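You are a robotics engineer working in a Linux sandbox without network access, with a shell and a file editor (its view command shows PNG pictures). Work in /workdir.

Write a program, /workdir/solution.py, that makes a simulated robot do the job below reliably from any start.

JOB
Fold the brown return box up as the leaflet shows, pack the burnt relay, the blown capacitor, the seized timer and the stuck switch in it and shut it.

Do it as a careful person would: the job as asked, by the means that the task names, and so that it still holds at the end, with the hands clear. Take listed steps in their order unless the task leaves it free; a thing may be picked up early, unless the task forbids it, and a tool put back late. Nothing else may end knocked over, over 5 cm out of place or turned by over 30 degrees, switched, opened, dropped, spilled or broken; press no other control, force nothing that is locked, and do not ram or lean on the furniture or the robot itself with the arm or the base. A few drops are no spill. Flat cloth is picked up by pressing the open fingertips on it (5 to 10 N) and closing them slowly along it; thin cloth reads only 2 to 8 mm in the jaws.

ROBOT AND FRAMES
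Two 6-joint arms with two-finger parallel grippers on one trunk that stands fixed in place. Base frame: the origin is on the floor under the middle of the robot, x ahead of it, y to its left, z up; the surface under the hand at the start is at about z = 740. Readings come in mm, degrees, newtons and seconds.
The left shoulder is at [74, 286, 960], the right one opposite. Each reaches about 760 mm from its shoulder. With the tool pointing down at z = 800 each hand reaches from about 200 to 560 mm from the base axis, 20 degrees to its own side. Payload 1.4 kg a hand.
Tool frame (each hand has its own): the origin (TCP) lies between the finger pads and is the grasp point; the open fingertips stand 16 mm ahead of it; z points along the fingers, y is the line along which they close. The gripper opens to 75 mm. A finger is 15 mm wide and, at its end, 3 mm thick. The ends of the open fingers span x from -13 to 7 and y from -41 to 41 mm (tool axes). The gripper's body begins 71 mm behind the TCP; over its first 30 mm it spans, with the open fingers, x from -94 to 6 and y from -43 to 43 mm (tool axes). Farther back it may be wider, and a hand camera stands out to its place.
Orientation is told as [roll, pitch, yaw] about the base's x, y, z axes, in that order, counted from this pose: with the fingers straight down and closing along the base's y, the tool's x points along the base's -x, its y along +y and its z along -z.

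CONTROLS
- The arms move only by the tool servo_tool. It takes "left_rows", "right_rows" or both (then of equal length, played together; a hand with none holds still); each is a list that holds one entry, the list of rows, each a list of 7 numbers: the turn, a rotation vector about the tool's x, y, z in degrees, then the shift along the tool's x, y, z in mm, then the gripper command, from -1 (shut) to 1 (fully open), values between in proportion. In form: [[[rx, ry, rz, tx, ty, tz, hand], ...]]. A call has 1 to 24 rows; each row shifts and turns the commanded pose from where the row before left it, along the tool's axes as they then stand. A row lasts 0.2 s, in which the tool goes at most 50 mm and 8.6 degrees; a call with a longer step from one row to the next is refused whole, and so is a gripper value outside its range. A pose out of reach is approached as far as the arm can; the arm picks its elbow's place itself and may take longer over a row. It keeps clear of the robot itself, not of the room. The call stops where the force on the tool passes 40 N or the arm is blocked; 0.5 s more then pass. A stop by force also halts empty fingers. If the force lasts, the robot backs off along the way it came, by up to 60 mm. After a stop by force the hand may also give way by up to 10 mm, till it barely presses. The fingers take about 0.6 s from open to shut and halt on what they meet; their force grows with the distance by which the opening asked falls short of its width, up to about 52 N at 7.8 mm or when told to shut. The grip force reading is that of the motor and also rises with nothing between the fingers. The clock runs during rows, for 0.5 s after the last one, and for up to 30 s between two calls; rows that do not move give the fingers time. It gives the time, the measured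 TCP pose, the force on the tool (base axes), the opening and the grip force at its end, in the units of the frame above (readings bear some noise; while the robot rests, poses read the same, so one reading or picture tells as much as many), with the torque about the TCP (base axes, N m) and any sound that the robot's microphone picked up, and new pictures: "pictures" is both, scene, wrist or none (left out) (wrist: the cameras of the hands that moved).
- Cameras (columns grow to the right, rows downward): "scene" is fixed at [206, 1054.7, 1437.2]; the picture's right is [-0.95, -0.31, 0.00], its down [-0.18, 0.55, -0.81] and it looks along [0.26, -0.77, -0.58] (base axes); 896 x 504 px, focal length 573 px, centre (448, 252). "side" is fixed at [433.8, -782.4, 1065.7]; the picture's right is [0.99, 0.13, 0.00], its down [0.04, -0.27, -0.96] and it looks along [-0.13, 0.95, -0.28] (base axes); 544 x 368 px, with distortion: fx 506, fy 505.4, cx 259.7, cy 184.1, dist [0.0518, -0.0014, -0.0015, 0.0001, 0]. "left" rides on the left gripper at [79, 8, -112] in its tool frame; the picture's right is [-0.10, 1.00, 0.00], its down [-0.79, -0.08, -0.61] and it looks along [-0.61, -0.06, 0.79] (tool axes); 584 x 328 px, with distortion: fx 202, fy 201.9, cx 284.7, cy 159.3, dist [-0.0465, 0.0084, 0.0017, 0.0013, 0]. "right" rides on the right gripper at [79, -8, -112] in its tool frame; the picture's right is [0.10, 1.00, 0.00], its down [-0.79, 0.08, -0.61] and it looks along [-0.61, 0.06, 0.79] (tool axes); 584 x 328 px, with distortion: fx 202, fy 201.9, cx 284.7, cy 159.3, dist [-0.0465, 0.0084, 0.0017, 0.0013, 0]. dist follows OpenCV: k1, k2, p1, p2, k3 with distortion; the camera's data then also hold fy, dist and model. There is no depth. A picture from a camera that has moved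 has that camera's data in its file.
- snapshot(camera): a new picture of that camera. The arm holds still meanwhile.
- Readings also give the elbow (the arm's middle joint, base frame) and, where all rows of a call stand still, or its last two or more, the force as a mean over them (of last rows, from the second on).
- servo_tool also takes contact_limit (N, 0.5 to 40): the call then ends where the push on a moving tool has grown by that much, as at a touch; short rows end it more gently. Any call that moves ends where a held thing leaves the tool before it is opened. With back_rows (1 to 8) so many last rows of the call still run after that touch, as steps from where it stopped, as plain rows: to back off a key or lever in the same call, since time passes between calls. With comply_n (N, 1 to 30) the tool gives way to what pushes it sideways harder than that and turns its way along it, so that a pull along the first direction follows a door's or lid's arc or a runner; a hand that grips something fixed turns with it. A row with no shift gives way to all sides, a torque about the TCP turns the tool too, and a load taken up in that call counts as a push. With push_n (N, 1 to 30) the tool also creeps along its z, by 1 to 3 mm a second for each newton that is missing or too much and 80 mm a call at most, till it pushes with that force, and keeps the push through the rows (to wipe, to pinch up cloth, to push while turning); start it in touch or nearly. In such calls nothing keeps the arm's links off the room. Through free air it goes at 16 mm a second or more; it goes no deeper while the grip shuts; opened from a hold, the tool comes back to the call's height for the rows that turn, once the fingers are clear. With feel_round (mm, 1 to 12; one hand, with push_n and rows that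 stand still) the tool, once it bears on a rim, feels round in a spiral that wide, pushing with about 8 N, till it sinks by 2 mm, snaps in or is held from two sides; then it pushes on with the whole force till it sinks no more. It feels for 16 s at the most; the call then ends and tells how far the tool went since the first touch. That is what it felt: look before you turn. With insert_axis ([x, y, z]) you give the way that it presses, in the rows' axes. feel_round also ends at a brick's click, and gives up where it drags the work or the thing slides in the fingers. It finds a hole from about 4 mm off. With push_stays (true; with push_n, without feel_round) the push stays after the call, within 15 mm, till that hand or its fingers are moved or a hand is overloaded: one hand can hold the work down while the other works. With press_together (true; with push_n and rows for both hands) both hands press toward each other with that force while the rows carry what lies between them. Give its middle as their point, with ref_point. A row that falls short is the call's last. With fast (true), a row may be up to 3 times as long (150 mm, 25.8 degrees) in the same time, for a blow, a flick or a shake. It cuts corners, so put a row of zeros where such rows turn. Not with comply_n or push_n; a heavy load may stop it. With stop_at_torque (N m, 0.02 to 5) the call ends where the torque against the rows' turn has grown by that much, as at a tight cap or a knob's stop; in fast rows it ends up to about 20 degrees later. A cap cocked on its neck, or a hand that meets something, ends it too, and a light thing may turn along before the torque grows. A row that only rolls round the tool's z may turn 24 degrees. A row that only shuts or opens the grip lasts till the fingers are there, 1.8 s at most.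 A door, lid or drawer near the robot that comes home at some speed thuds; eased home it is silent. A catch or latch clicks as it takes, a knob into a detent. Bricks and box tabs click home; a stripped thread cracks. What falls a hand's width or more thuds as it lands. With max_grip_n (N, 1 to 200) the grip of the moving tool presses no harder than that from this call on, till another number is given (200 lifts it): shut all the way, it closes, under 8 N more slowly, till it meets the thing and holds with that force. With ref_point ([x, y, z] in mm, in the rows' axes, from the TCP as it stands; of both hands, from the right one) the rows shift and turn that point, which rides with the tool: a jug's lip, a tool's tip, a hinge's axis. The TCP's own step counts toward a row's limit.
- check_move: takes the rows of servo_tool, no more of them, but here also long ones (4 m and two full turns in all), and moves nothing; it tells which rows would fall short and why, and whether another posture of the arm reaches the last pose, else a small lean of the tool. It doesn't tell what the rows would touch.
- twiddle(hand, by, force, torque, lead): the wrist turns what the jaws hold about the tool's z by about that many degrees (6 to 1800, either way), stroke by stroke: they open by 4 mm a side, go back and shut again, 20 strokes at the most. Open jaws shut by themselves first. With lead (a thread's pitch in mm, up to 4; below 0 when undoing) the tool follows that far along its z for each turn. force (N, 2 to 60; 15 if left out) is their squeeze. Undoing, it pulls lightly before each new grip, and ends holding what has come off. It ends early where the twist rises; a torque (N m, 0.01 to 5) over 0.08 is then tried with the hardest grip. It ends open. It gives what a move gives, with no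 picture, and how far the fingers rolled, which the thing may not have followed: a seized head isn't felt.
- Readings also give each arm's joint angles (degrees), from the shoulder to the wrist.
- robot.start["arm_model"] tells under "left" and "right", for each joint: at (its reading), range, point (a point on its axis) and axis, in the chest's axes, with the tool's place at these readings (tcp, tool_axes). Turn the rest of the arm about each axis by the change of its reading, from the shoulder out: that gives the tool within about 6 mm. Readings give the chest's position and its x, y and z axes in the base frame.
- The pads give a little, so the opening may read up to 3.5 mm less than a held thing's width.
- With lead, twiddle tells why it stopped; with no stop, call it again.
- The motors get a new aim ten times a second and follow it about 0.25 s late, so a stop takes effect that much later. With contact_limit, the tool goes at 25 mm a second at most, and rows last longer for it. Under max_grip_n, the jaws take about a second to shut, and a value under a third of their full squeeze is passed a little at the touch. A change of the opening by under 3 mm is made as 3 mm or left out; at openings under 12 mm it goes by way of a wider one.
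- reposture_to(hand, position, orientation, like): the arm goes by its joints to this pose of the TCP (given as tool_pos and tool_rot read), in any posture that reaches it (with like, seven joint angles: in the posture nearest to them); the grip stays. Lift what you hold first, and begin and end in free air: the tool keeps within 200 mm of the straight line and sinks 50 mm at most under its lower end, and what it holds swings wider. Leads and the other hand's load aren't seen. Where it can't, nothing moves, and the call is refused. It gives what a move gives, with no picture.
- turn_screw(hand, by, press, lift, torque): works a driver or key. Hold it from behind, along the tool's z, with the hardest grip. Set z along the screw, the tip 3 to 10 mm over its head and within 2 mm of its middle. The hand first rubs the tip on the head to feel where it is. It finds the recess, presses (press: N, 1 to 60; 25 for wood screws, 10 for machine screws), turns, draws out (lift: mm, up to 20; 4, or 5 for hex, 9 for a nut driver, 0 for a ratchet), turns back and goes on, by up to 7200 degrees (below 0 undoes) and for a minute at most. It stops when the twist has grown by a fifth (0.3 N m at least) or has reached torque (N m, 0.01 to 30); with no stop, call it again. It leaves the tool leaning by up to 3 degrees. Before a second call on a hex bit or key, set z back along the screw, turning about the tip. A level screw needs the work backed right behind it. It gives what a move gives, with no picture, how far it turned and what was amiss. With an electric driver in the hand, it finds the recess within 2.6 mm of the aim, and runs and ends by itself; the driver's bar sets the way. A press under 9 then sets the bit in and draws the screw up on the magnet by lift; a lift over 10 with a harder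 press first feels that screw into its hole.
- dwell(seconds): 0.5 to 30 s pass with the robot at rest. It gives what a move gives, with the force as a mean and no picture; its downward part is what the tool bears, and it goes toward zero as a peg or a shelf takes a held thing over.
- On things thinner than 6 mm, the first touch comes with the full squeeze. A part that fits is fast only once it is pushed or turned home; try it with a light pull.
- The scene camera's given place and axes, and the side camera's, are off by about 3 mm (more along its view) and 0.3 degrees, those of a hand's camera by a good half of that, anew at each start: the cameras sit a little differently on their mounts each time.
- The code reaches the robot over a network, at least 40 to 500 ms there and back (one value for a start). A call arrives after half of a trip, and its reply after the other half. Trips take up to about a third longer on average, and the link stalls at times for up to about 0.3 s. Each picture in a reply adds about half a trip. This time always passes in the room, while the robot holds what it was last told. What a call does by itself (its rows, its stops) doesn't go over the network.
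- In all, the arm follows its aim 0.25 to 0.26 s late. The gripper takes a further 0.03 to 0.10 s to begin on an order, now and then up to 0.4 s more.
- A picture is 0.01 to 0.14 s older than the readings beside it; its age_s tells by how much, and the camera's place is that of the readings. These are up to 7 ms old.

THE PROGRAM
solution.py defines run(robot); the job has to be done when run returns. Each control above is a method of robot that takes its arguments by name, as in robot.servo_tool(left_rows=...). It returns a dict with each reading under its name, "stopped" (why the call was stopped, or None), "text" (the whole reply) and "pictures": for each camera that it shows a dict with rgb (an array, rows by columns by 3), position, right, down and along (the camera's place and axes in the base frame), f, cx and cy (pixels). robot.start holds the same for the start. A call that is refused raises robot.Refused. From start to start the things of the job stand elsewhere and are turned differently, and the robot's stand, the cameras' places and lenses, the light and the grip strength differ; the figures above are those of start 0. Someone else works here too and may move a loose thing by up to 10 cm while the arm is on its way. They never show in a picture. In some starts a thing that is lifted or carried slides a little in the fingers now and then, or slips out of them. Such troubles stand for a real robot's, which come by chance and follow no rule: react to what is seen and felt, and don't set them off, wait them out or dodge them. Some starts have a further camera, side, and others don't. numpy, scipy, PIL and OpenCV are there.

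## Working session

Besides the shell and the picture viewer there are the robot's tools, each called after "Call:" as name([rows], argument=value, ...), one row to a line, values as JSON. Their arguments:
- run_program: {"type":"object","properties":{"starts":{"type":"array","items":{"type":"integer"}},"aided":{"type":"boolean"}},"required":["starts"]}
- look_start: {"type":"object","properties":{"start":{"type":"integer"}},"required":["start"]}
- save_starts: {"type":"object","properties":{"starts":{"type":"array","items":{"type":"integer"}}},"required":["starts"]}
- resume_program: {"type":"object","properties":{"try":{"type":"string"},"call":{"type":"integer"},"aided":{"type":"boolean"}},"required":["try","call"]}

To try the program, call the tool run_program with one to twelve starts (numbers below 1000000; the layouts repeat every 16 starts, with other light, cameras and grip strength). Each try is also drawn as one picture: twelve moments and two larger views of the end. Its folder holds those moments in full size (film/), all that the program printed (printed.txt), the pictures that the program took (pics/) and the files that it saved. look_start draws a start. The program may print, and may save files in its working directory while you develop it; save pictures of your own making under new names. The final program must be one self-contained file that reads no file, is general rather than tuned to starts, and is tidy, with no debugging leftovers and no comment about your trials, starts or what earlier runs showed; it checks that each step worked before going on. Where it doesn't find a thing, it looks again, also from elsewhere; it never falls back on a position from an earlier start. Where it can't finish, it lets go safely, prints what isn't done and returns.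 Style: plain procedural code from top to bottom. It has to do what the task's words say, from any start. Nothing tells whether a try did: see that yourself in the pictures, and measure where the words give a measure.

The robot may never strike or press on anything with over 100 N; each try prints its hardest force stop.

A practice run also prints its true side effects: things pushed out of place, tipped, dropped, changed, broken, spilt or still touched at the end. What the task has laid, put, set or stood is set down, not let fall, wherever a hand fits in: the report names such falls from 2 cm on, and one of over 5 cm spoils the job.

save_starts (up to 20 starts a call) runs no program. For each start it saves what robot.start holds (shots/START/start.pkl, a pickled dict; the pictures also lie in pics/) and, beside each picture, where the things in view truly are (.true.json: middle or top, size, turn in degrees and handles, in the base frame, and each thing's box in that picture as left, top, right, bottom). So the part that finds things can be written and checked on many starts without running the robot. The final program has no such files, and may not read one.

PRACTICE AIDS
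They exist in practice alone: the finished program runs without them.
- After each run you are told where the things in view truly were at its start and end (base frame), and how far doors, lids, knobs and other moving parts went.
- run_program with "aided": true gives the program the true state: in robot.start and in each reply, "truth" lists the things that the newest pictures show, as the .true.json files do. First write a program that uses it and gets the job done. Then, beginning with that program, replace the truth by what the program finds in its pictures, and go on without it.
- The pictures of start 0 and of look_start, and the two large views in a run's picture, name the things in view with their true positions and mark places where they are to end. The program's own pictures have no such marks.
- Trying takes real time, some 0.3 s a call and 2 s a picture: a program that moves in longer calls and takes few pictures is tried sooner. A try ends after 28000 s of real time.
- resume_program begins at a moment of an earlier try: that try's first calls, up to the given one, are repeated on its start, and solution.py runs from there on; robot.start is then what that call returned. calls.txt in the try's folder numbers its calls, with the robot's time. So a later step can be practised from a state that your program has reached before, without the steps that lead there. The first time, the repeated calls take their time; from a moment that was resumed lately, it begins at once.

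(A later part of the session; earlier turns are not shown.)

```bash
cd /workdir; cat p/b_see.py
```

```text
# ---------------------------------------------------------------- the blank

def block(u0, u1, v0, v1):
    return [(u0, v0), (u1, v0), (u1, v1), (u0, v1)]


def list_panels():
    """Name, parent, a point of the crease, the way out from it and the outline, all as it lies flat."""
    panels = [('floor', None, (0, 0), (0, 1), block(-91.5, 91.5, -81.5, 81.5)),
              ('front wall', 'floor', (0, -81.7), (0, -1), block(-92.5, 92.5, -130.8, -81.7)),
              ('wall top', 'front wall', (0, -130.8), (0, -1), block(-88, 88, -137.4, -130.8)),
              ('inner wall', 'wall top', (0, -137.4), (0, -1), block(-86.5, 86.5, -183.5, -137.4)),
              ('back wall', 'floor', (0, 81.5), (0, 1), block(-90, 90, 81.5, 130.4)),
              ('lid', 'back wall', (0, 130.4), (0, 1), block(-86.7, 86.7, 130.4, 283.7)),
              ('flap', 'lid', (0, 283.7), (0, 1), [(-82, 283.7), (82, 283.7), (70, 324), (-70, 324)])]
    for side, s in SIGN.items():
        for name, parent, (u, v), (du, dv), outline in (
                ('side', 'floor', (91.5, 0), (1, 0), block(91.5, 140.5, -78.3, 78.3)),
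                ('front ear', side + ' side', (0, -78.3), (0, -1), [(95.5, -137), (129, -137), (138.5, -119),
                                                                    (138.5, -78.3), (95.5, -78.3)]),
                ('back ear', side + ' side', (0, 78.3), (0, 1), [(94.5, 78.3), (139, 78.3), (139, 115),
                                                                 (128, 134), (94.5, 134)]),
                ('wing', 'lid', (86.7, 0), (1, 0), [(86.7, 136), (104, 145), (118, 161), (128.5, 182),
                                                    (128.5, 260), (86.7, 276)])):
            panels.append((side + ' ' + name, parent, (s * u, v), (s * du, dv),
                           [(s * a, b) for a, b in outline[::s]]))
    return panels


def list_edges():
    """Points along all outlines with their panel and direction, and each outline as half planes."""
    owner, points, along, fences = [], [], [], np.zeros((len(PANELS), 8, 3))
    for k, panel in enumerate(PANELS):
        corners = np.c_[panel[4], np.zeros(len(panel[4]))]
        for j, (a, b) in enumerate(zip(corners, np.roll(corners, -1, 0))):
            n = max(1, round(np.linalg.norm(b - a) / 7))
            out = np.cross(unit(b - a), UP)
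            fences[k, j] = out[0], out[1], -out @ a
            owner += [k] * n
            points += [a + (b - a) * (i + 0.5) / n for i in range(n)]
            along += [unit(b - a)] * n
    return np.array(owner), np.array(points), np.array(along), fences


def line_of(name):
    """A panel and all that it hangs on."""
    return [] if name is None else [name] + line_of(PANELS[NAMES.index(name)][1])


PANELS = list_panels()
NAMES = [panel[0] for panel in PANELS]
OWNER, EDGE, EDGE_WAY, FENCES = list_edges()
HANGS_ON = np.array([[other in line_of(name) for other in NAMES] for name in NAMES])
CREASE = np.array([(*panel[2], 0) for panel in PANELS], float)
AXIS = np.cross([(*panel[3], 0) for panel in PANELS], UP)
FOLDS = 6       # a fit's figures: x, y, z of the box, the camera's turn, the box's heading, the folds


def panel_frames(fit, pivot):
    """Turn and shift that take each panel from the flat blank to where a camera sees it."""
    turns = Rotation.from_rotvec(AXIS * np.radians(fit[FOLDS:])[:, None]).as_matrix()
    error = Rotation.from_rotvec(np.radians(fit[3:6])).as_matrix()
    R, t = [error @ turn(UP, fit[FOLDS] - 90)], [pivot + error @ (fit[:3] + 1.5 * UP - pivot)]
    for k in range(1, len(PANELS)):
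        j = NAMES.index(PANELS[k][1])
        R.append(R[j] @ turns[k])
        t.append(t[j] + R[j] @ (CREASE[k] - turns[k] @ CREASE[k]))
    return np.array(R), np.array(t)


def first_hits(R, t, eye, rays):
    """The nearest panel on each ray (-1 for none) and how far off it is."""
    start = np.einsum('kji,kj->ki', R, eye - t)
    local = np.einsum('kji,nj->kni', R, rays)
    far = -start[:, None, 2] / (local[..., 2] + 1e-9)
    points = start[:, None] + far[..., None] * local
    points[..., 2] = 1
    far[((points @ FENCES.transpose(0, 2, 1)).max(2) > 0.4) | (far < 0)] = 1e6
    return np.where(far.min(0) < 1e6, far.argmin(0), -1), far.min(0)


# ---------------------------------------------------------------- pictures

def project(view, points):
    """Column and row of points; far outside the picture for those that the camera cannot see."""
    d = np.asarray(points, float) - view.position
    z = d @ view.along
    x, y = d @ view.right / np.maximum(z, 1), d @ view.down / np.maximum(z, 1)
    r2 = np.minimum(x * x + y * y, 6)
    k1, k2, p1, p2, k3 = view.dist
    g = 1 + r2 * (k1 + r2 * (k2 + r2 * k3))
    x, y = x * g + 2 * p1 * x * y + p2 * (r2 + 2 * x * x), y * g + p1 * (r2 + 2 * y * y) + 2 * p2 * x * y
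    pixels = np.stack([view.f * x + view.cx - 0.5, view.fy * y + view.cy - 0.5], -1)
    return np.where((z > 1)[..., None], np.clip(pixels, -9000, 9000), -9000).astype(np.float32)


def sample(view, image, points):
    """The image's values at a grid of points; 0 outside it."""
    return cv2.remap(image, project(view, points), None, cv2.INTER_LINEAR)


def robot_hulls(hand, margin):
    """Convex clouds of points that cover a hand and its arm."""
    p, R = read_pose(hand)
    _, _, at, _ = arm_pose(hand, joints(hand))
    half = opening(hand) / 2
    hulls = [[(x, s * (half + y), z) for x, z, thick in ((7, 17, 3), (-7, 17, 3), (9, -72, 26), (-82, -72, 26))
              for y in (0, thick)] for s in (-1, 1)]
    hulls.append([(x, y, z) for x in (-96, 4) for y in (-52, 52) for z in (-65, -101)])
    hulls = [p + np.array(hull, float) @ R.T for hull in hulls]
    balls = unit([(x, y, z) for x in (-1, 0, 1) for y in (-1, 0, 1) for z in (-1, 0, 1) if x or y or z])
    hulls = [(hull[:, None] + margin * balls).reshape(-1, 3) for hull in hulls]
    if margin > 3:
        neck, eye = p + R @ [-44, 0, -115], p + R @ [85, 0, -122]
        for a, b, radius in ((neck, at[4], 42), (neck, eye, 16), (eye, eye, 26), (at[3], at[3], 55),
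                             (at[3], at[2], 45), (at[2], at[1], 50), (at[1], at[0], 60)):
            hulls.append(np.vstack([a + (radius + margin) * balls, b + (radius + margin) * balls]))
    return hulls


def table_grid(x0, x1, y0, y1, step, height=0):
    x, y = np.meshgrid(np.arange(x0, x1, step), np.arange(y0, y1, step), indexing='ij')
    return np.stack([x, y, np.full(x.shape, TABLE + height)], -1)


def make_view(camera, picture):
    """A picture with its camera's data, and maps of what is free of the robot and what is card."""
    view = SimpleNamespace(camera=camera, **{'fy': picture['f'], 'dist': np.zeros(5), **picture})
    view.pivot = tip(camera) if camera in HANDS else np.array(view.position, float)
    view.free = np.ones(view.rgb.shape[:2], np.float32)
    for hand in HANDS:
        for hull in robot_hulls(hand, 2 if hand == camera else 8):
            hull = hull[(hull - view.position) @ view.along > 25]
            if len(hull) > 2:
                cv2.fillConvexPoly(view.free, cv2.convexHull(project(view, hull).astype(np.int32)), 0)
    rgb = cv2.GaussianBlur(view.rgb.astype(np.float32), (0, 0), 0.7)
    grid = table_grid(300, 720, -450, 300, 6)
    seen = sample(view, rgb, grid)[sample(view, view.free, grid) > 0.99]
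    seen = seen if len(seen) > 200 else rgb.reshape(-1, 3)
    warmth = (seen[:, 0] - seen[:, 2]) / (seen[:, 0] + seen[:, 2] + 12)
    grey = seen[warmth < max(0.1, np.percentile(warmth, 10))]
    white = np.median(grey[grey.sum(1) >= np.median(grey.sum(1))], 0)
    view.colour = rgb / white
    red, blue = view.colour[..., 0], view.colour[..., 2]
    view.card = np.clip(((red - blue) / (red + blue + 0.08) - 0.03) / 0.12, 0, 1)
    view.light = np.log(view.colour.mean(2) + 0.08)
    return view


def take_view(camera):
    return make_view(camera, S.robot.snapshot(camera=camera)['pictures'][camera])


# ---------------------------------------------------------------- fitting the box to a picture

def visible_edges(view, fit):
    """The outline points that a view should show. Their normals are a pixel long and point off the card."""
    R, t = panel_frames(fit, view.pivot)
    points = np.einsum('nij,nj->ni', R[OWNER], EDGE) + t[OWNER]
    keep = np.flatnonzero(sample(view, view.free, points[None])[0] > 0.99)
    far = np.linalg.norm(points[keep] - view.position, axis=1)
    keep = keep[first_hits(R, t, view.position, unit(points[keep] - view.position))[1] > far - 6]
    points, owner = points[keep], OWNER[keep]
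    rays = unit(points - view.position)
    pixel = ((points - view.position) @ view.along / view.f)[:, None]
    along = np.einsum('nij,nj->ni', R[owner], EDGE_WAY[keep])
    normal = unit(np.cross(along, rays) + 1e-9)
    a, b = (first_hits(R, t, view.position, unit(points + s * normal * (2.5 * pixel + 2) - view.position))[0]
            for s in (-1, 1))
    faces = [R[k, :, 2] * np.sign((R[k, :, 2] * rays).sum(1))[:, None] for k in (a, b)]
    rim = (a < 0) != (b < 0)
    ridge = (a >= 0) & (b >= 0) & ((faces[0] * faces[1]).sum(1) < 0.75)
    normal[a < 0] *= -1
    points = points + normal * (1.5 * rim * np.abs((R[owner, :, 2] * normal).sum(1)))[:, None]
    use = rim | ridge
    return SimpleNamespace(points=points[use], normal=(normal * pixel)[use], along=(along * pixel)[use],
                           owner=owner[use], rim=rim[use], R=R, t=t)


def edge_strength(view, edges, reach):
    """How much each place along each normal, up to reach pixels either way, looks like its edge."""
    steps = np.arange(-reach - 2, reach + 3)[:, None]
    line = edges.points[:, None] + steps * edges.normal[:, None]
    maps = np.dstack([view.card, view.light, view.free])
    card, light, free = np.moveaxis(
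        sum(sample(view, maps, line + s * edges.along[:, None]) for s in (-1.5, 0, 1.5)) / 3, 2, 0)
    rim = (card[:, :-4] + card[:, 1:-3] - card[:, 3:-1] - card[:, 4:]) / 2
    ridge = np.tanh(3.5 * np.abs(light[:, 1:-3] - light[:, 3:-1])) * np.minimum(card[:, :-4], card[:, 4:])
    strength = np.where(edges.rim[:, None], np.maximum(rim, 0), 0.8 * ridge)
    return strength * (np.minimum(free[:, :-4], free[:, 4:]) > 0.99)


def edge_slopes(view, fit, edges):
    """By how many pixels each edge point moves along its normal for each of the fit's figures."""
    normal = edges.normal / (edges.normal ** 2).sum(1)[:, None]
    axes = np.einsum('kij,kj->ki', edges.R, np.vstack([UP, AXIS[1:]]))
    pivots = np.einsum('kij,kj->ki', edges.R, CREASE) + edges.t
    folds = (np.cross(edges.points[:, None] - pivots, normal[:, None]) * axes).sum(2) * HANGS_ON[edges.owner]
    return np.hstack([normal, np.radians(np.cross(edges.points - view.pivot, normal)), np.radians(folds)])


def refine(view, start, guess, doubt, narrowing=(1, 0.7, 0.45, 0.3, 0.2, 0.1, 0.05, 0.02)):
    """Moves a fit from start till the model's edges lie on the picture's, held back by guess and doubt."""
    fit, left = start.copy(), doubt
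    for k in narrowing:
        edges = visible_edges(view, fit)
        if len(edges.rim) < 8:
            break
        J = edge_slopes(view, fit, edges)
        width = np.clip(1.3 * k * np.linalg.norm(J * doubt, axis=1), 1.5, 16)
        reach = int(2 * width.max()) + 1
        steps = np.arange(-reach, reach + 1)
        strength = edge_strength(view, edges, reach)
        liked = strength * np.exp(-0.5 * (steps / width[:, None]) ** 2)
        near = strength ** 3 * (np.abs(steps - steps[liked.argmax(1)][:, None]) <= 2)
        offset = near @ steps / (near.sum(1) + 1e-9)
        trust = np.clip(2 * near.max(1) ** (1 / 3) - 0.4, 0, 1) * (liked.max(1) > 0.05)
        trust *= np.where(edges.rim, 1, 0.5) / (2 + width ** 2 / 4)
        change = np.zeros(len(fit))
        for scale in (1.5, 0.8, 0.5):
            weight = trust / (1 + ((offset - J @ change) / (scale * width + 0.4)) ** 2) ** 2
            A = J.T @ (weight[:, None] * J) + np.diag(doubt ** -2.0)
            change = np.linalg.solve(A, J.T @ (weight * offset) + (guess - fit) / doubt ** 2)
        fit, left = fit + change, np.sqrt(np.diag(np.linalg.inv(A)))
    return fit, left


def support(view, fit):
    """For each outline point in view: how well the picture bears it out, its panel, and whether it is a rim."""
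    edges = visible_edges(view, fit)
    if len(edges.rim) < 8:
        return np.zeros(1), np.zeros(1, int), np.ones(1, bool)
    return np.clip(edge_strength(view, edges, 1).max(1) / 0.5, 0, 1), edges.owner, edges.rim
```

```bash
cd /workdir; cat p/c_look.py; cat p/z_debug.py; cat build.py
```

```text
def merit(view, fit):
    good, _, rim = support(view, fit)
    return ((good - 0.4) * np.where(rim, 1, 0.6)).sum()


def believable(view, fit):
    good, _, rim = support(view, fit)
    return good[rim].sum() > 14 and good[rim].mean() > 0.6


def search(view, fit, spin, far):
    """Fits, within spin and far of the one given, whose shadows on the table cover most card and least else."""
    cell, half = 5, 76
    x, y = fit[:2] - far - cell * half
    size = 2 * (far + cell * half) + 1
    evidence = sample(view, (2 * view.card - 1) * view.free, table_grid(x, x + size, y, y + size, cell))
    found = []
    for change in np.arange(-spin, spin + 1, 5):
        trial = fit.copy()
        trial[FOLDS] += change
        shape = np.zeros((2 * half + 1, 2 * half + 1), np.uint8)
        for panel, R, t in zip(PANELS, *panel_frames(trial, view.pivot)):
            rays = np.array(panel[4], float) @ R[:, :2].T + t - view.position
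            shadow = view.position + rays * ((TABLE - view.position[2]) / np.minimum(rays[:, 2:], -20))
            cv2.fillConvexPoly(shape, np.round((shadow - fit[:3])[:, 1::-1] / cell + half).astype(np.int32), 1)
        pattern = 2.0 * shape - cv2.dilate(shape, np.ones((9, 9)))
        _, score, _, (j, i) = cv2.minMaxLoc(cv2.matchTemplate(evidence, pattern.astype(np.float32), cv2.TM_CCORR))
        trial[:2] += np.array([i, j]) * cell - far
        found.append((score, trial))
    return [trial for _, trial in sorted(found, key=lambda item: -item[0])[:5]]


def fit_view(view, shift=8, spin=1.5, unsure=()):
    """The best fit of the box near where it is believed to be; unsure gives folds with their ranges."""
    guess = S.fit.copy()
    guess[2:6] = TABLE + S.offset[view.camera][2], 0, 0, S.twist.get(view.camera, 0)
    tilt = (5, 3, 3, 2) if view.camera in HANDS else (1, 0.01, 0.01, 0.01)
    doubt = np.r_[shift, shift, tilt, spin, np.where(S.creased[1:], 3, 0.3)]
    loose = doubt.copy()
    for name, low, high in unsure:
        loose[FOLDS + NAMES.index(name)] = min(8, (high - low) / 4)
    fit, _ = refine(view, guess, guess, loose)
    good, _, rim = support(view, fit)
    if good[rim].sum() < 0.85 * rim.sum():
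        starts = [guess + np.pad(1.5 * shift * way(a)[:2], (0, len(guess) - 2)) for a in range(45, 360, 90)]
        fit = max([fit] + [refine(view, start, guess, loose)[0] for start in starts], key=lambda f: merit(view, f))
    for name, low, high in unsure:
        k = FOLDS + NAMES.index(name)
        trials = [np.r_[fit[:k], a, fit[k + 1:]] for a in (fit[k], *np.arange(low, high + 1, 4))]
        fit = max(trials, key=lambda f: merit(view, f) - 0.02 * abs(f[k] - guess[k]))
        guess[k], doubt[k] = fit[k], 5
    return refine(view, fit, guess, doubt, (0.2, 0.1, 0.05))[0] if unsure else fit


def believe(fit):
    S.fit, S.origin, S.heading = fit, fit[:3], fit[FOLDS]
    S.U, S.V = way(S.heading - 90), way(S.heading)


def go_by(camera):
    """Shifts the believed place of the box to where a camera has it: each camera and its hand are a little off."""
    believe(np.r_[S.fit[:2] + S.offset[camera][:2] - S.offset[S.camera][:2], TABLE + S.offset[camera][2], S.fit[3:]])
    S.camera = camera


def locate(view, spin=30, far=130):
    """Looks for the box farther afield in one view. Tells whether it is there."""
    go_by(view.camera)
    before, fits = S.fit, []
    for trial in search(view, np.r_[S.fit[:3], 0, 0, 0, S.fit[FOLDS:]], spin, far):
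        S.fit = trial
        fits.append(fit_view(view, 10, 4))
    fit = max(fits, key=lambda f: merit(view, f))
    found = believable(view, fit)
    believe(fit if found else before)
    return found


def look(camera, shift=8, spin=1.5, unsure=()):
    """Takes a picture and finds the box as that camera has it; a box far from its place stops the step."""
    view = take_view(camera)
    share = (0.5 if camera in S.compared else 1) * (camera != S.camera)
    shift = shift if camera in S.compared else 16
    go_by(camera)
    before = S.origin
    fit = fit_view(view, shift, spin, unsure)
    if not believable(view, fit):
        if not locate(take_view('scene')):
            find_again()
            raise Trouble('the box was lost from sight')
        go_by(camera)
        fit = fit_view(view, 14, 2, unsure)
    if believable(view, fit):
        believe(fit)
    if apart(S.origin, [before]) > 25 + 2 * shift:
        raise Trouble('the box has been moved')
    S.offset[camera] += (S.origin - before) * [share, share, 0.5]
    S.twist[camera] += 0.5 * (S.fit[5] - S.twist[camera])
    S.compared.add(camera)
    return view


def find_again():
    """Looks for the box from above with each camera in turn."""
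    for hand in HANDS:
        unpin(hand)
        rest(hand)
    if locate(take_view('scene'), 90, 200):
        return
    for hand in HANDS:
        go(hand, *lookout(hand), clear=200)
        if locate(take_view(hand), 90, 200):
            return
    raise Trouble('the box is not to be seen')


def lookout(hand, k=0):
    """A place, axes and opening from which a hand's camera sees much of the table."""
    x, y, lean = ((300, 150, 15), (410, 130, -5), (310, 340, 5))[k]
    return np.array([x, -y * SIGN[hand], TABLE + 210]), upright(0, lean, (-1, 0, 0)), 75


def at(u, v, z=0):
    return S.origin + u * S.U + v * S.V + z * UP


def in_box(point):
    return np.array([S.U, S.V, UP]) @ (point - S.origin)


def fold(name):
    return S.fit[FOLDS + NAMES.index(name)]


def expect(name, angle):
    S.fit[FOLDS + NAMES.index(name)] = angle
    S.creased[NAMES.index(name)] = True


def on_panel(name, u, v, lift=0, folds=()):
    """Where a point of the flat blank is now, or would be with some folds at other angles."""
    fit = np.r_[S.fit[:3], 0, 0, 0, S.fit[FOLDS:]]
    for other, angle in dict(folds).items():
        fit[FOLDS + NAMES.index(other)] = angle
    R, t = panel_frames(fit, S.origin)
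    return R[NAMES.index(name)] @ [u, v, lift] + t[NAMES.index(name)]


# ---------------------------------------------------------------- finding the parts

PARTS = {'burnt relay': (40, 32, (5, 8)),       # length, width, and the middle as told from the red label
         'blown capacitor': (47, 33, (0, 7)),
         'seized timer': (54, 44, (11, 11)),
         'stuck switch': (42, 26, (0, 0))}
PART_TOP = 20.5


def righted(view, error):
    """The view with its camera turned back by the error found for it."""
    T = Rotation.from_rotvec(np.radians(error)).as_matrix().T
    return SimpleNamespace(**{**vars(view), 'position': view.pivot + T @ (view.position - view.pivot),
                              'right': T @ view.right, 'down': T @ view.down, 'along': T @ view.along})


def redness(colour):
    red, green, blue = np.moveaxis(colour, -1, 0)
    return (red - green - np.maximum(green - blue, 0)) / (red + green + 0.15)


def red_marks(view, x0, x1, y0, y1, height=PART_TOP):
    """Middle, direction, length and breadth of each red patch at the height of a part's top."""
    grid = table_grid(x0, x1, y0, y1, 1, height)
    red = cv2.GaussianBlur(sample(view, redness(view.colour) * view.free, grid), (0, 0), 1.5)
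    cores = red > np.maximum(0.055, 0.5 * cv2.dilate(red, np.ones((25, 25))))
    count, labels, stats, _ = cv2.connectedComponentsWithStats(cores.astype(np.uint8))
    marks = []
    for k in range(1, count):
        if 45 < stats[k, 4] < 750:
            points = grid[labels == k]
            spreads, axes = np.linalg.eigh(np.cov(points[:, :2].T))
            marks.append((points.mean(0), heading(axes[:, 1]), *np.sqrt(12 * np.abs(spreads[::-1]))))
    return marks


def patch(view, image, middle, yaw, xs, ys):
    x, y = np.meshgrid(xs, ys, indexing='ij')
    return sample(view, image, middle + x[..., None] * way(yaw) + y[..., None] * way(yaw + 90))


def outline_merit(view, middle, yaw, length, width):
    """How well a top of that size, lying there, is marked out by edges and free of them inside."""
    logs = np.log(patch(view, view.colour, middle, yaw, np.arange(-34, 35), np.arange(-34, 35)) + 0.08)
    a, b, total = round(length / 2), round(width / 2), 0
    for image, a, b in ((logs, a, b), (logs.transpose(1, 0, 2), b, a)):
        steps = np.tanh(5 * np.abs(image[3:] - image[:-3]).max(2))[:, 37 - b:32 + b]
        lines = np.percentile(steps, 30, axis=1)
        total += lines[31 - a:35 - a].max() + lines[31 + a:35 + a].max() - lines[37 - a:29 + a].mean()
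    return total / 4


def parts_near(view, place, far=130, height=PART_TOP):
    """The parts that a close view shows round a place: name, middle and direction of each."""
    parts = []
    for label, yaw, length, breadth in red_marks(view, place[0] - far, place[0] + far,
                                                 place[1] - far, place[1] + far, height):
        if not (17 < length < 38 and length > 1.5 * breadth):
            continue
        red, _, blue = np.median(patch(view, view.colour, label, yaw, np.arange(-16, 17), [-9, 9]), (0, 1))
        options = []
        for name, (long, wide, (dx, dy)) in PARTS.items():
            for a in yaw + np.array([0, -5, 5, 180, 175, 185]):
                middle = label + dx * way(a) + dy * way(a + 90)
                dot = redness(patch(view, view.colour, label, a, np.arange(23, 28), np.arange(18, 23))).mean() > 0.1
                sign = {'seized timer': 2 * dot - 1, 'stuck switch': 2 * (blue - red > 0.15 * (blue + red)) - 1}
                options.append((outline_merit(view, middle, a, long, wide) + 0.6 * sign.get(name, 0), name, middle, a))
        score, name, middle, a = max(options, key=lambda option: option[0])
        if score > 0.25:
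            parts.append(SimpleNamespace(name=name, place=middle * [1, 1, 0] + TABLE * UP, yaw=a, score=score))
    return sorted(parts, key=lambda part: np.linalg.norm((part.place - place)[:2]))


def spot_parts(views, right_end):
    """Rough places of the parts in distant views."""
    spots = []
    for view in views:
        for middle, _, length, _ in red_marks(view, 130, 780, right_end, 240):
            ring = patch(view, view.colour, middle, 0, [-45, 0, 45], [-45, 0, 45]).reshape(-1, 3)
            plain = (np.ptp(ring, axis=1) < 0.2 * ring.max(1)) & (ring.min(1) > 0.2)
            if length < 40 and plain.sum() >= 3 and on_free_ground(middle):
                spots.append((np.linalg.norm(middle - view.position) / view.f, middle - PART_TOP * UP))
    places = []
    for _, place in sorted(spots, key=lambda spot: spot[0]):
        if all(np.linalg.norm(place - other) > 42 for other in places):
            places.append(place)
    return places


def upright_view(view):
    """A hand camera's view, set right by the box if that is in it."""
    fit = fit_view(view, 14, 0.5)
    return righted(view, fit[3:6]) if believable(view, fit) else view


def on_free_ground(points):
    """Whether points keep out of the far left of the table, where the leaflet stands, or within the blank's first place."""
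    return (points[..., None, :2] <= S.bounds).all(-1).any(-1)


# ================================================================ DEVELOPMENT ONLY
import sys, time, pickle, base64, zlib, traceback
np.set_printoptions(precision=1, suppress=True, linewidth=250)
D = SimpleNamespace(t0=time.time(), file=open('log.txt', 'a'), T={}, looks=0, step='', n=0)
SHORT = {'right front ear': 'RFe', 'left front ear': 'LFe', 'right back ear': 'RBe', 'left back ear': 'LBe', 'right side': 'RS',
         'left side': 'LS', 'front wall': 'FW', 'wall top': 'WT', 'inner wall': 'IW', 'back wall': 'BW', 'lid': 'LID',
         'left lid wing': 'LW', 'right lid wing': 'RW', 'lid flap': 'FL', 'left wing': 'LW', 'right wing': 'RW', 'flap': 'FL'}
def log(*a):
    print(*a, file=D.file, flush=True)
def truth_line(r):
    T = {t['name'].replace('brown return box ', ''): t for t in r.get('truth') or []}
    D.T.update(T)
    s = ' '.join('%s=%.0f' % (SHORT[k], t['now']) for k, t in T.items() if k in SHORT and abs(t['now']) > 1.5)
    b = T.get('brown return box')
    return s + (' box(%.0f,%.0f,%.0f,%.0f t%s)' % (*b['centre'], b['yaw'] + 90, b['tilt']) if b else '')
def iv(v):
    return '(' + ','.join('%.0f' % x for x in v) + ')'
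class Proxy:
    def __init__(s, robot):
        s.r, s.start, s.Refused = robot, robot.start, robot.Refused
    def __getattr__(s, name):
        def call(**a):
            names = [f.name for f in traceback.extract_stack()[:-1]]
            names = [n for n in names[names.index('run_debug') + 1:] if n not in ('play', 'move', 'carry_out', 'look_debug', 'run_plain', '<listcomp>')]
            if name == 'servo_tool' and any(n in names[-1:] for n in PICS):
                a['pictures'] = 'wrist'
            r = getattr(s.r, name)(**a)
            D.n += 1
            old, S.reply = S.reply, r
            if name == 'servo_tool':
                M = np.array([S.U, S.V, UP])
                hands = [h for h in HANDS if h + '_rows' in a]
                extra = [l[:230] for l in r['text'].split('\n') if not l.startswith(('left_', 'right_', 'time_s', 'chest', 'left joints', 'right joints', 'stops so far', 'picture'))]
                log(getattr(s.r, '_n', D.n), '%.0f/%.0f' % (time.time() - D.t0, r['time_s']), '>'.join(names[-2:]), 'r%d' % len(a[hands[0] + '_rows'][0]),
                    *['%s%s e%s F%s o%.0f' % (h[0].upper(), iv(in_box(tip(h))), iv(-M @ lag(h)), iv(M @ force(h)), opening(h)) for h in hands],
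                    truth_line(r) if 'pictures' in a else '', *(['\n      !!', extra] if extra else []))
            elif name == 'snapshot':
                log(getattr(s.r, '_n', D.n), '   ', '>'.join(names[-3:-1]), a['camera'], 'TRUE', truth_line(r))
                D.shot = r
                pickle.dump((a['camera'], {**old, **r}, state()), open('shot%03d.pkl' % getattr(s.r, '_n', D.n), 'wb'))
            S.reply = old
            return r
        return call
def state():
    return pickle.loads(pickle.dumps({k: v for k, v in vars(S).items() if k not in ('robot', 'reply', 'room_at')}))
def fit_line():
    return ' '.join('%s=%.0f' % (SHORT[n], fold(n)) for n in NAMES[1:] if abs(fold(n)) > 1.5) + ' box(%.0f,%.0f,%.0f,%.0f) err%s off%s' % (*S.origin, S.heading, iv(S.fit[3:6]), iv(S.offset[S.camera]))
_look, _locate, _carry_out, _parts_near, _spot_parts, _plan_push = look, locate, carry_out, parts_near, spot_parts, plan_push
def look_debug(camera, shift=8, spin=1.5, unsure=()):
    t = time.process_time()
    try:
        view = _look(camera, shift, spin, unsure)
        good, _, rim = support(view, S.fit)
        log('        FIT', fit_line(), 'good %.2f of %d' % (good[rim].mean(), rim.sum()), [shift, spin, list(unsure)] if unsure else '', 'cpu %.1f' % (time.process_time() - t))
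        return view
    except Trouble:
        log('        FIT failed', fit_line(), [shift, spin, list(unsure)])
        raise
look = look_debug
def locate(view, *a):
    found = _locate(view, *a)
    log('        LOCATE', view.camera, found, fit_line())
    return found
def true_parts():
    return ' '.join('%s%s' % (k.split()[1][:3], iv([*t['centre'], t['yaw'], t['tilt']])) for k, t in D.T.items() if k in PARTS)
def parts_near(*a):
    parts = _parts_near(*a)
    log('        PARTS', *['%s%s' % (p.name.split()[1][:3], iv([*p.place[:2], p.yaw, 10 * p.score])) for p in parts], '| TRUE', true_parts())
    return parts
def spot_parts(*a):
    spots = _spot_parts(*a)
    log('        SPOTS', *[iv(p[:2]) for p in spots], '| TRUE', true_parts())
    return spots
def plan_push():
    t = time.process_time()
    push = _plan_push()
    log('        PUSH', push, '->', pushed(box_pose(), push), 'cpu %.1f' % (time.process_time() - t))
    return push
def carry_out(what, *a):
    k = [s[0] for s in ALL_STEPS].index(what)
    n = getattr(S.robot.r, '_n', D.n)
    log('=====', k, what, 'after call', n)
    pickle.dump(state(), open('state%02d.pkl' % k, 'wb'))
    t = S.reply['time_s']
    done = _carry_out(what, *a)
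    D.step += '%d:%s/%.0fs%s ' % (k, n, S.reply['time_s'] - t, '' if done else ' FAILED')
    return done
_print = print
def print(*a, **k):
    _print(*(a if 'file' in k else [str(x)[:110] if str(x).startswith('Not done') else x for x in a]), **k)
    if 'file' not in k:
        log('#####', *a)
ALL_STEPS = list(STEPS)
run_plain, _begin = run, begin
def begin(robot):
    _begin(robot)
    truth_line(robot.start)
    if RESUME:
        vars(S).update(pickle.loads(zlib.decompress(base64.b64decode(RESUME))))
        S.room_at = lambda place: True
def run_debug(robot):
    STEPS[:] = ALL_STEPS[FIRST:LAST + 1]
    try:
        run_plain(Proxy(robot))
    except Exception:
        print(traceback.format_exc()[-900:])
    print(D.step, 'real %.0f' % (time.time() - D.t0))
run = run_debug
"""build.py [final | first last [try_dir] [pics=a,b]]"""
import sys, base64, zlib
src=''.join(open(f'/workdir/p/{f}.py').read() for f in ('a_arm','b_see','c_look','d_parts','e_fold'))
args=[a for a in sys.argv[1:] if '=' not in a]; opts=dict(a.split('=') for a in sys.argv[1:] if '=' in a)
if args[:1]!=['final']:
    first,last=(int(args[0]),int(args[1])) if args else (0,99)
    res=base64.b64encode(zlib.compress(open(f'/workdir/runs/{args[2]}/state{first:02d}.pkl','rb').read())).decode() if len(args)>2 else ''
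    src+=open('/workdir/p/z_debug.py').read()+f"FIRST, LAST, PICS, RESUME = {first}, {last}, {opts['pics'].split(',') if 'pics' in opts else []}, {res!r}\n"
    src+=f"ATTEMPTS = {opts.get('tries',2)}\n"
    if 'extra' in opts: src+=open(opts['extra']).read()
open(opts.get('out','/workdir/solution.py'),'w').write(src); compile(src,'solution.py','exec'); print(len(src.split('\n')),'lines')
```

```bash
cd /workdir; cat p/d_parts.py
```

```text
# ---------------------------------------------------------------- moving the parts

GRASP = np.array([0.0, 0.0, 6.0])       # the point of the tool that goes to a part's middle
PARKING = [np.array([x, y, TABLE]) for x in (618, 548) for y in (-335, -262)]
HANDOVER = [np.array([x, y, TABLE]) for x in (450, 380, 310, 510) for y in (-100, -170, -30)]
FLAT_STATION = (388, -10, 0)        # x, y and heading for the sides and ears
MAIN_STATION = (380, -170, 90)      # for the front wall, the flap, packing and shutting
WING_STATION = (310, -30, 0)


def off_blank(place, pose):
    """How far a place is from the flat blank when that lies at x, y and heading."""
    x, y, a = np.moveaxis(np.asarray(pose, float), -1, 0)
    u = np.abs((place[0] - x) * sin(a) - (place[1] - y) * cos(a))
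    v = (place[0] - x) * cos(a) + (place[1] - y) * sin(a)
    return np.min([np.hypot(np.maximum(u - half, 0), np.maximum(np.maximum(low - v, v - high), 0))
                   for half, low, high in ((141, -137, 134), (129, 134, 268), (88, -186, 324))], 0)


def box_pose():
    return np.array([*S.origin[:2], S.heading])


def survey():
    """Rough places of the parts, seen from the next pair of lookouts."""
    S.surveys += 1
    go_both(*(lookout(hand, (S.surveys - 1) % 3) for hand in HANDS), clear=200)
    views = [upright_view(take_view(hand)) for hand in HANDS] + [take_view('scene')]
    rest('left')
    return spot_parts(views, -365 if S.surveys < 3 else -480)


def inspect(place):
    """The parts round a place as a hand's camera shows them from close by, the nearest first."""
    hand = 'right' if np.linalg.norm(place - shoulder('right')) < 665 else 'left'
    out = (place - shoulder(hand)) * [1, 1, 0]
    spot = shoulder(hand) + unit(out) * np.clip(np.linalg.norm(out), 190, 560) + 95 * UP
    for shift, lean in product((0, 30, 60), (5, -10, 20, -25, 35)):
        R = upright(heading(out), lean, out)
        if reaches(hand, spot + [shift, 0, 0], R):
            break
    if hand == 'left' or tip('left')[1] < 300:
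        rest(OTHER[hand])
    go(hand, spot + [shift, 0, 0], R, 75)
    return parts_near(take_view(hand), place)


def jaw_gap(part, crosswise):
    return min(PARTS[part.name][0 if crosswise else 1] + 28, 75)


def choose_grip(part, goals, others):
    """A hand, tool axes and opening to take a part with, and the first goal that it can be set down at."""
    picks = []
    for hand, quarter, pitch in product(HANDS, (0, 180, 90, 270), range(-25, 46, 5)):
        yaw, gap = part.yaw + quarter, jaw_gap(part, quarter % 180)
        R = upright(yaw, pitch, way(yaw))
        corners = np.vstack([BULK - GRASP, [(0, side * (gap / 2 + 6), 10) for side in (-1, 1)]]) @ R.T
        room = min(apart(part.place + corner, others) for corner in corners if corner[2] < 22)
        if all(reaches(hand, part.place + z * UP, R, GRASP) for z in (12, 62)):
            picks.append((abs(pitch - 15) + 25 * (quarter % 180 > 0) + 6 * max(38 - room, 0), hand, R, gap, pitch))
    for place, yaw, steepest in goals:
        for _, hand, R, gap, pitch in sorted(picks, key=lambda pick: pick[0]):
            Q = upright(yaw, pitch, way(yaw))
            if pitch <= steepest and all(reaches(hand, place + z * UP, Q, GRASP) for z in (12, 62)):
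                return hand, R, gap, place, Q
    return None


def draw_into_reach(part, others):
    """Presses the fingertips on a part that lies where it cannot be gripped, and draws it over the table."""
    hand = min(HANDS, key=lambda hand: apart(part.place, [shoulder(hand)]))
    out, top = part.place - shoulder(hand), PART_TOP * UP
    axes = [upright(heading(out) + roll * SIGN[hand], lean, out)
            for lean in (0, -15, 15, -30, 30, -40, 40, 45, 50, 55, 60) for roll in (0, 90)]
    axes = [R for R in axes if all(reaches(hand, part.place + z * UP, R) for z in (15, 55))]
    pulls = [r * way(a) for r in (50, 80, 110) for a in range(0, 360, 15)]
    pulls = [pull for pull in pulls if axes and reaches(hand, part.place + pull + top, axes[0]) and all(
        S.room_at(part.place + k * pull) and apart(part.place + k * pull, others) > 55 for k in (0.5, 1))]
    if not pulls:
        raise Trouble('the %s is out of reach' % part.name)
    R, pull = axes[0], min(pulls, key=lambda pull: apart(part.place + pull, HANDOVER))
    rest(OTHER[hand])
    go(hand, part.place + top + 35 * UP, R, 0, clear=70)
    seen = parts_near(take_view(hand), part.place, 70)
    if seen and apart(part.place, [seen[0].place]) < 28:
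        start = seen[0].place + top + lag(hand) * [1, 1, 0]
        move(hand, [to(start + 12 * UP), pressing(hand, start, R, -4 * UP)], step=10)
        move(hand, [pressing(hand, start + k * pull, R, 2 * unit(pull) - 4 * UP) for k in (0, 0.5, 1)], step=12)
        part.place = tip(hand) * [1, 1, 0] + TABLE * UP
        move(hand, [to(tip(hand), R), to(tip(hand) + 60 * UP)])


def take_part(part, goals, others):
    """Picks a part up. Gives the hand and where to put it, or None if it is no longer or not yet held."""
    relays = [(place, heading(place - shoulder(hand)), 45) for hand in HANDS[::-1] for place in HANDOVER
              if apart(place, others + [part.place]) > 75 and S.room_at(place)]
    choice = choose_grip(part, goals + relays, others)
    if not choice:
        return draw_into_reach(part, others)
    hand, R, gap, goal, Q = choice
    if hand == 'left':
        rest('right')
    go(hand, part.place + 55 * UP, R, 75, GRASP, 70)
    seen = parts_near(take_view(hand), part.place, 70)
    if not seen or apart(part.place, [seen[0].place]) > 28 or abs(wrap(seen[0].yaw - part.yaw, 180)) > 20:
        return None
    R = turn(UP, wrap(seen[0].yaw - part.yaw, 180)) @ R
    part.place = seen[0].place
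    ahead = lag(hand, GRASP) * [1, 1, 0]
    move(hand, [to(part.place + ahead + 50 * UP, R, gap), to(part.place + ahead + 26 * UP),
                to(part.place + ahead + 6 * UP, rows=4)], GRASP, step=15)
    S.level = tip(hand, GRASP)[2] - TABLE
    settle(hand, part.place + S.level * UP, GRASP)
    if grip(hand, 15) > 18 and S.level < 27:
        move(hand, [to(part.place + 55 * UP)], GRASP, step=20)
        if opening(hand) > 18:
            S.carrying = hand, part.place, R
            return hand, goal, Q
    release(hand, 75, 45 * UP)
    return None


def put_down(hand, place, R, clear):
    """Sets the held part down and lets it go. Tells whether it was still held."""
    go(hand, place + (S.level + 25) * UP, R, None, GRASP, clear)
    held = opening(hand) > 18
    if held:
        move(hand, [to(place + lag(hand, GRASP) * [1, 1, 0] + (S.level - 12) * UP)], GRASP, step=7)
    S.carrying = None
    release(hand, min(opening(hand) + 16, 75), 60 * UP)
    return held


def park_parts():
    """Moves the parts out of the way, as far as there is room for them."""
    S.room_at = lambda place: off_blank(place, box_pose()) > 40
    for _ in range(30):
        if len(S.parked) == len(PARTS):
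            return
        S.spots = [spot for spot in S.spots if apart(spot, S.parked) > 45]
        if not S.spots:
            S.spots = survey()
            continue
        S.spots.sort(key=lambda spot: (off_blank(spot, FLAT_STATION), spot[0]))
        seen = [part for part in inspect(S.spots.pop(0)) if apart(part.place, S.parked) > 45]
        if not seen:
            continue
        part = seen[0]
        S.spots = [other.place for other in seen[1:]] + [
            spot for spot in S.spots if apart(spot, [other.place for other in seen]) > 45]
        others = S.spots + S.parked
        free = [place for place in PARKING if apart(place, others) > 58 and S.room_at(place)]
        if not free:
            S.spots.append(part.place)
            return
        taken = take_part(part, [(free[0], 0, 45)], others)
        if taken and put_down(*taken, 62):
            (S.parked if taken[1] is free[0] else S.spots).append(taken[1])
        else:
            S.spots.append(part.place)
    raise Trouble('only %d of the parts were found' % len(S.parked))


# ---------------------------------------------------------------- pushing the flat blank into place

MIDDLE, SPREAD = 65, 150        # v of the blank's centre of friction, and the radius at which that friction acts
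OUTLINE = np.array([(side * u, v) for side in (-1, 1) for u, v in (
    (88, -186), (135, -132), (141, 0), (137, 128), (129, 190), (129, 260), (70, 324))], float)


def list_pushes():
    """Pushes on the blank's edge, which turn it, and drags on its face, which don't.

    For each: the point that it acts on, the way in from the edge, the motion (u, v, turn) and its length."""
    edges = [((side * u, v), (-side * du, dv)) for side in (-1, 1) for u, vs, du, dv in (
        (140, (-105, -55, 0, 40, 65, 100), 1, 0), (128, (200, 240), 1, 0), (112, [-137], 0, 1),
        (65, [-184], 0, 1), (0, [-184], 0, 1), (108, [268], 0.35, -0.94), (45, [324], 0, -1)) for v in vs]
    pushes = []
    for (point, inward), slant, length in product(edges, (-22, 0, 22), (20, 45, 80, 130)):
        lever, (du, dv, _) = np.subtract(point, (0, MIDDLE)), way(heading(inward) + slant)
        spin = (lever[0] * dv - lever[1] * du) / SPREAD ** 2
        scale = length / np.hypot(du - spin * lever[1], dv + spin * lever[0])
        pushes.append((*point, *inward, du * scale, dv * scale, np.degrees(spin * scale), length))
    home = np.array([S.U, S.V])[:, :2] @ (FLAT_STATION - box_pose())[:2]
    shifts = [home] + [length * way(a)[:2] for length in (45, 100, 180) for a in range(0, 360, 24)]
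    for point, shift in product(((0, 0), (0, 205), (-60, 0), (60, 0), (0, -55)), shifts):
        pushes.append((*point, 0, 0, *shift, 0, np.linalg.norm(shift)))
    return np.array(pushes)


def placed(poses, points):
    """x and y of points (u, v) of the box when it lies at poses (x, y, heading)."""
    a, u, v = poses[..., 2], points[..., 0], points[..., 1]
    return poses[..., :2] + np.stack([u * sin(a) + v * cos(a), v * sin(a) - u * cos(a)], -1)


def pushed(poses, pushes, share=1.0):
    """The poses of the blank after a share of each push."""
    du, dv, spin = np.moveaxis(share * pushes[..., 4:7], -1, 0)
    middle = placed(poses, np.array([0, MIDDLE]))
    a = poses[..., 2] + spin / 2
    middle = middle + np.sinc(spin / 360)[..., None] * np.stack([du * sin(a) + dv * cos(a),
                                                                  dv * sin(a) - du * cos(a)], -1)
    turned = np.concatenate([middle, (a + spin / 2)[..., None]], -1)
    return np.concatenate([placed(turned, np.array([0, -MIDDLE])), turned[..., 2:]], -1)


def misplaced(poses, station):
    """How far poses are from a station; up to 1 will do."""
    off = poses - np.array(station)
    return np.sqrt((off[..., 0] / 20) ** 2 + (off[..., 1] / 25) ** 2 + (wrap(off[..., 2]) / 8) ** 2)


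def pushing_hand(start, end):
    """For the ways of a fingertip: whether the left hand is the one to go them, and whether it can."""
    far = [np.maximum(*(np.linalg.norm(p - shoulder(hand)[:2], axis=-1) for p in (start, end))) for hand in HANDS]
    near = [np.minimum(*(np.linalg.norm(p - shoulder(hand)[:2], axis=-1) for p in (start, end))) for hand in HANDS]
    cost = [np.where((n > 190) & (f < 570), np.abs(f - 350), 999) for n, f in zip(near, far)]
    return cost[0] < cost[1], np.minimum(*cost) < 999


def plan_push():
    """The first of a few pushes that take the blank to its station, clear of the leaflet, the parts and the edge."""
    pushes, poses, firsts, costs = list_pushes(), box_pose()[None], np.array([-1]), np.zeros(1)
    corners = placed(poses[0], OUTLINE)
    best = (np.inf, None)
    for _ in range(6):
        i, k = np.indices((len(poses), len(pushes))).reshape(2, -1)
        ends = pushed(poses[i], pushes[k])
        start = placed(poses[i], pushes[k, :2] - 30 * pushes[k, 2:4])
        end = placed(ends, pushes[k, :2])
        good = pushing_hand(start, end)[1] & on_free_ground(start + 35) & on_free_ground(end + 35)
        good &= np.minimum(start[:, 0], end[:, 0]) > max(S.near_edge, 255)
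        for place in S.parked + S.spots:
            good &= np.minimum(*(np.linalg.norm(p - place[:2], axis=1) for p in (start, end))) > 55
        i, k, ends = i[good], k[good], ends[good]
        cost = costs[i] + 1 + pushes[k, 7] / 250
        order = np.argsort(cost + 0.4 * misplaced(ends, FLAT_STATION))[:6000]
        i, k, ends, cost = i[order], k[order], ends[order], cost[order]
        good = np.ones(len(i), bool)
        for between in (pushed(poses[i], pushes[k], 0.5), ends):
            points = placed(between[:, None], OUTLINE)
            good &= on_free_ground(points).all(1) & (points[..., 0].max(1) < max(790, corners[:, 0].max()))
            good &= points[..., 0].min(1) > min(150, corners[:, 0].min() - 10)
            for place in S.parked + S.spots:
                good &= off_blank(place, between) > min(42, off_blank(place, box_pose()) - 3)
        _, kept = np.unique(np.round(ends[good] / [20, 20, 8]), axis=0, return_index=True)
        kept = np.flatnonzero(good)[np.sort(kept)[:120]]
        if not len(kept):
            break
        poses, firsts, costs = ends[kept], np.where(firsts[i[kept]] < 0, k[kept], firsts[i[kept]]), cost[kept]
        totals = costs + 2 * np.maximum(misplaced(poses, FLAT_STATION) - 0.5, 0)
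        best = min(best, (totals.min(), firsts[totals.argmin()]))
        if best[0] < costs.min() + 1:
            break
    if best[1] is None:
        raise Trouble('the blank cannot be pushed into place')
    return pushes[best[1]]


def push_points(push):
    """The way of the fingertip through a push or a drag."""
    points = [placed(box_pose(), push[:2] - 30 * push[2:4])]
    points += [placed(pushed(box_pose(), push, share), push[:2] + 4 * push[2:4]) for share in (0.05, 0.25, 0.5, 0.75, 1)]
    return [np.array([*point, TABLE]) for point in points]


def push_blank():
    """Takes the flat blank to its station, with a fingertip that slides on the table or presses on the card."""
    for _ in range(16):
        if misplaced(box_pose(), FLAT_STATION) < 1:
            return
        push = plan_push()
        points = push_points(push)
        hand = 'left' if pushing_hand(points[0][:2], points[-1][:2])[0] else 'right'
        outs = [point - shoulder(hand) for point in points]
        axes = [upright(heading(out), np.interp(np.linalg.norm(out), [400, 570], [6, 30]), out) for out in outs]
        axes = [swing_to_reach(hand, R[:, 1], [(p, R), (p + 60 * UP, R)]) @ R for p, R in zip(points, axes)]
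        rest(OTHER[hand])
        go(hand, points[0] + 70 * UP, axes[0], 0, clear=70)
        look(hand)
        points, ahead = push_points(push), lag(hand) * [1, 1, 0]
        move(hand, [to(points[0] + ahead + 18 * UP), to(points[0] + ahead - 12 * UP, rows=4)])
        depth, onward = (tip(hand)[2] - TABLE) * UP, unit(points[-1] - points[-2])
        move(hand, [pressing(hand, point + depth, R, 3 * onward - 4 * UP) for point, R in zip(points, axes)], step=14)
        move(hand, [to(tip(hand) - 4 * onward + 15 * UP, axes[-1]), to(tip(hand) - 10 * onward + 90 * UP)])
        S.fit[[0, 1, FOLDS]] = pushed(box_pose(), push)
        if not locate(take_view('scene'), 25, 130):
            find_again()
        go_by(hand)
    raise Trouble('the blank would not go into place')


def clear_table():
    """Finds the blank and the parts, parks the parts and pushes the blank to where both hands reach it."""
    views = {camera: make_view(camera, S.robot.start['pictures'][camera]) for camera in ('scene', *HANDS)}
    if not locate(views['scene'], 180, 230):
        find_again()
    corners = placed(box_pose(), OUTLINE)
    S.bounds = np.vstack([corners + 12, (480, 9999), (9999, 215)])
    S.near_edge = corners[:, 0].min() + 15
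    S.spots = spot_parts([views['scene']] + [upright_view(views[hand]) for hand in HANDS], -365)
    rest('left')
    park_parts()
    if not locate(take_view('scene')):
        find_again()
    push_blank()
    park_parts()
    if len(S.parked) < len(PARTS):
        raise Trouble('there is no room to put the parts aside')
```

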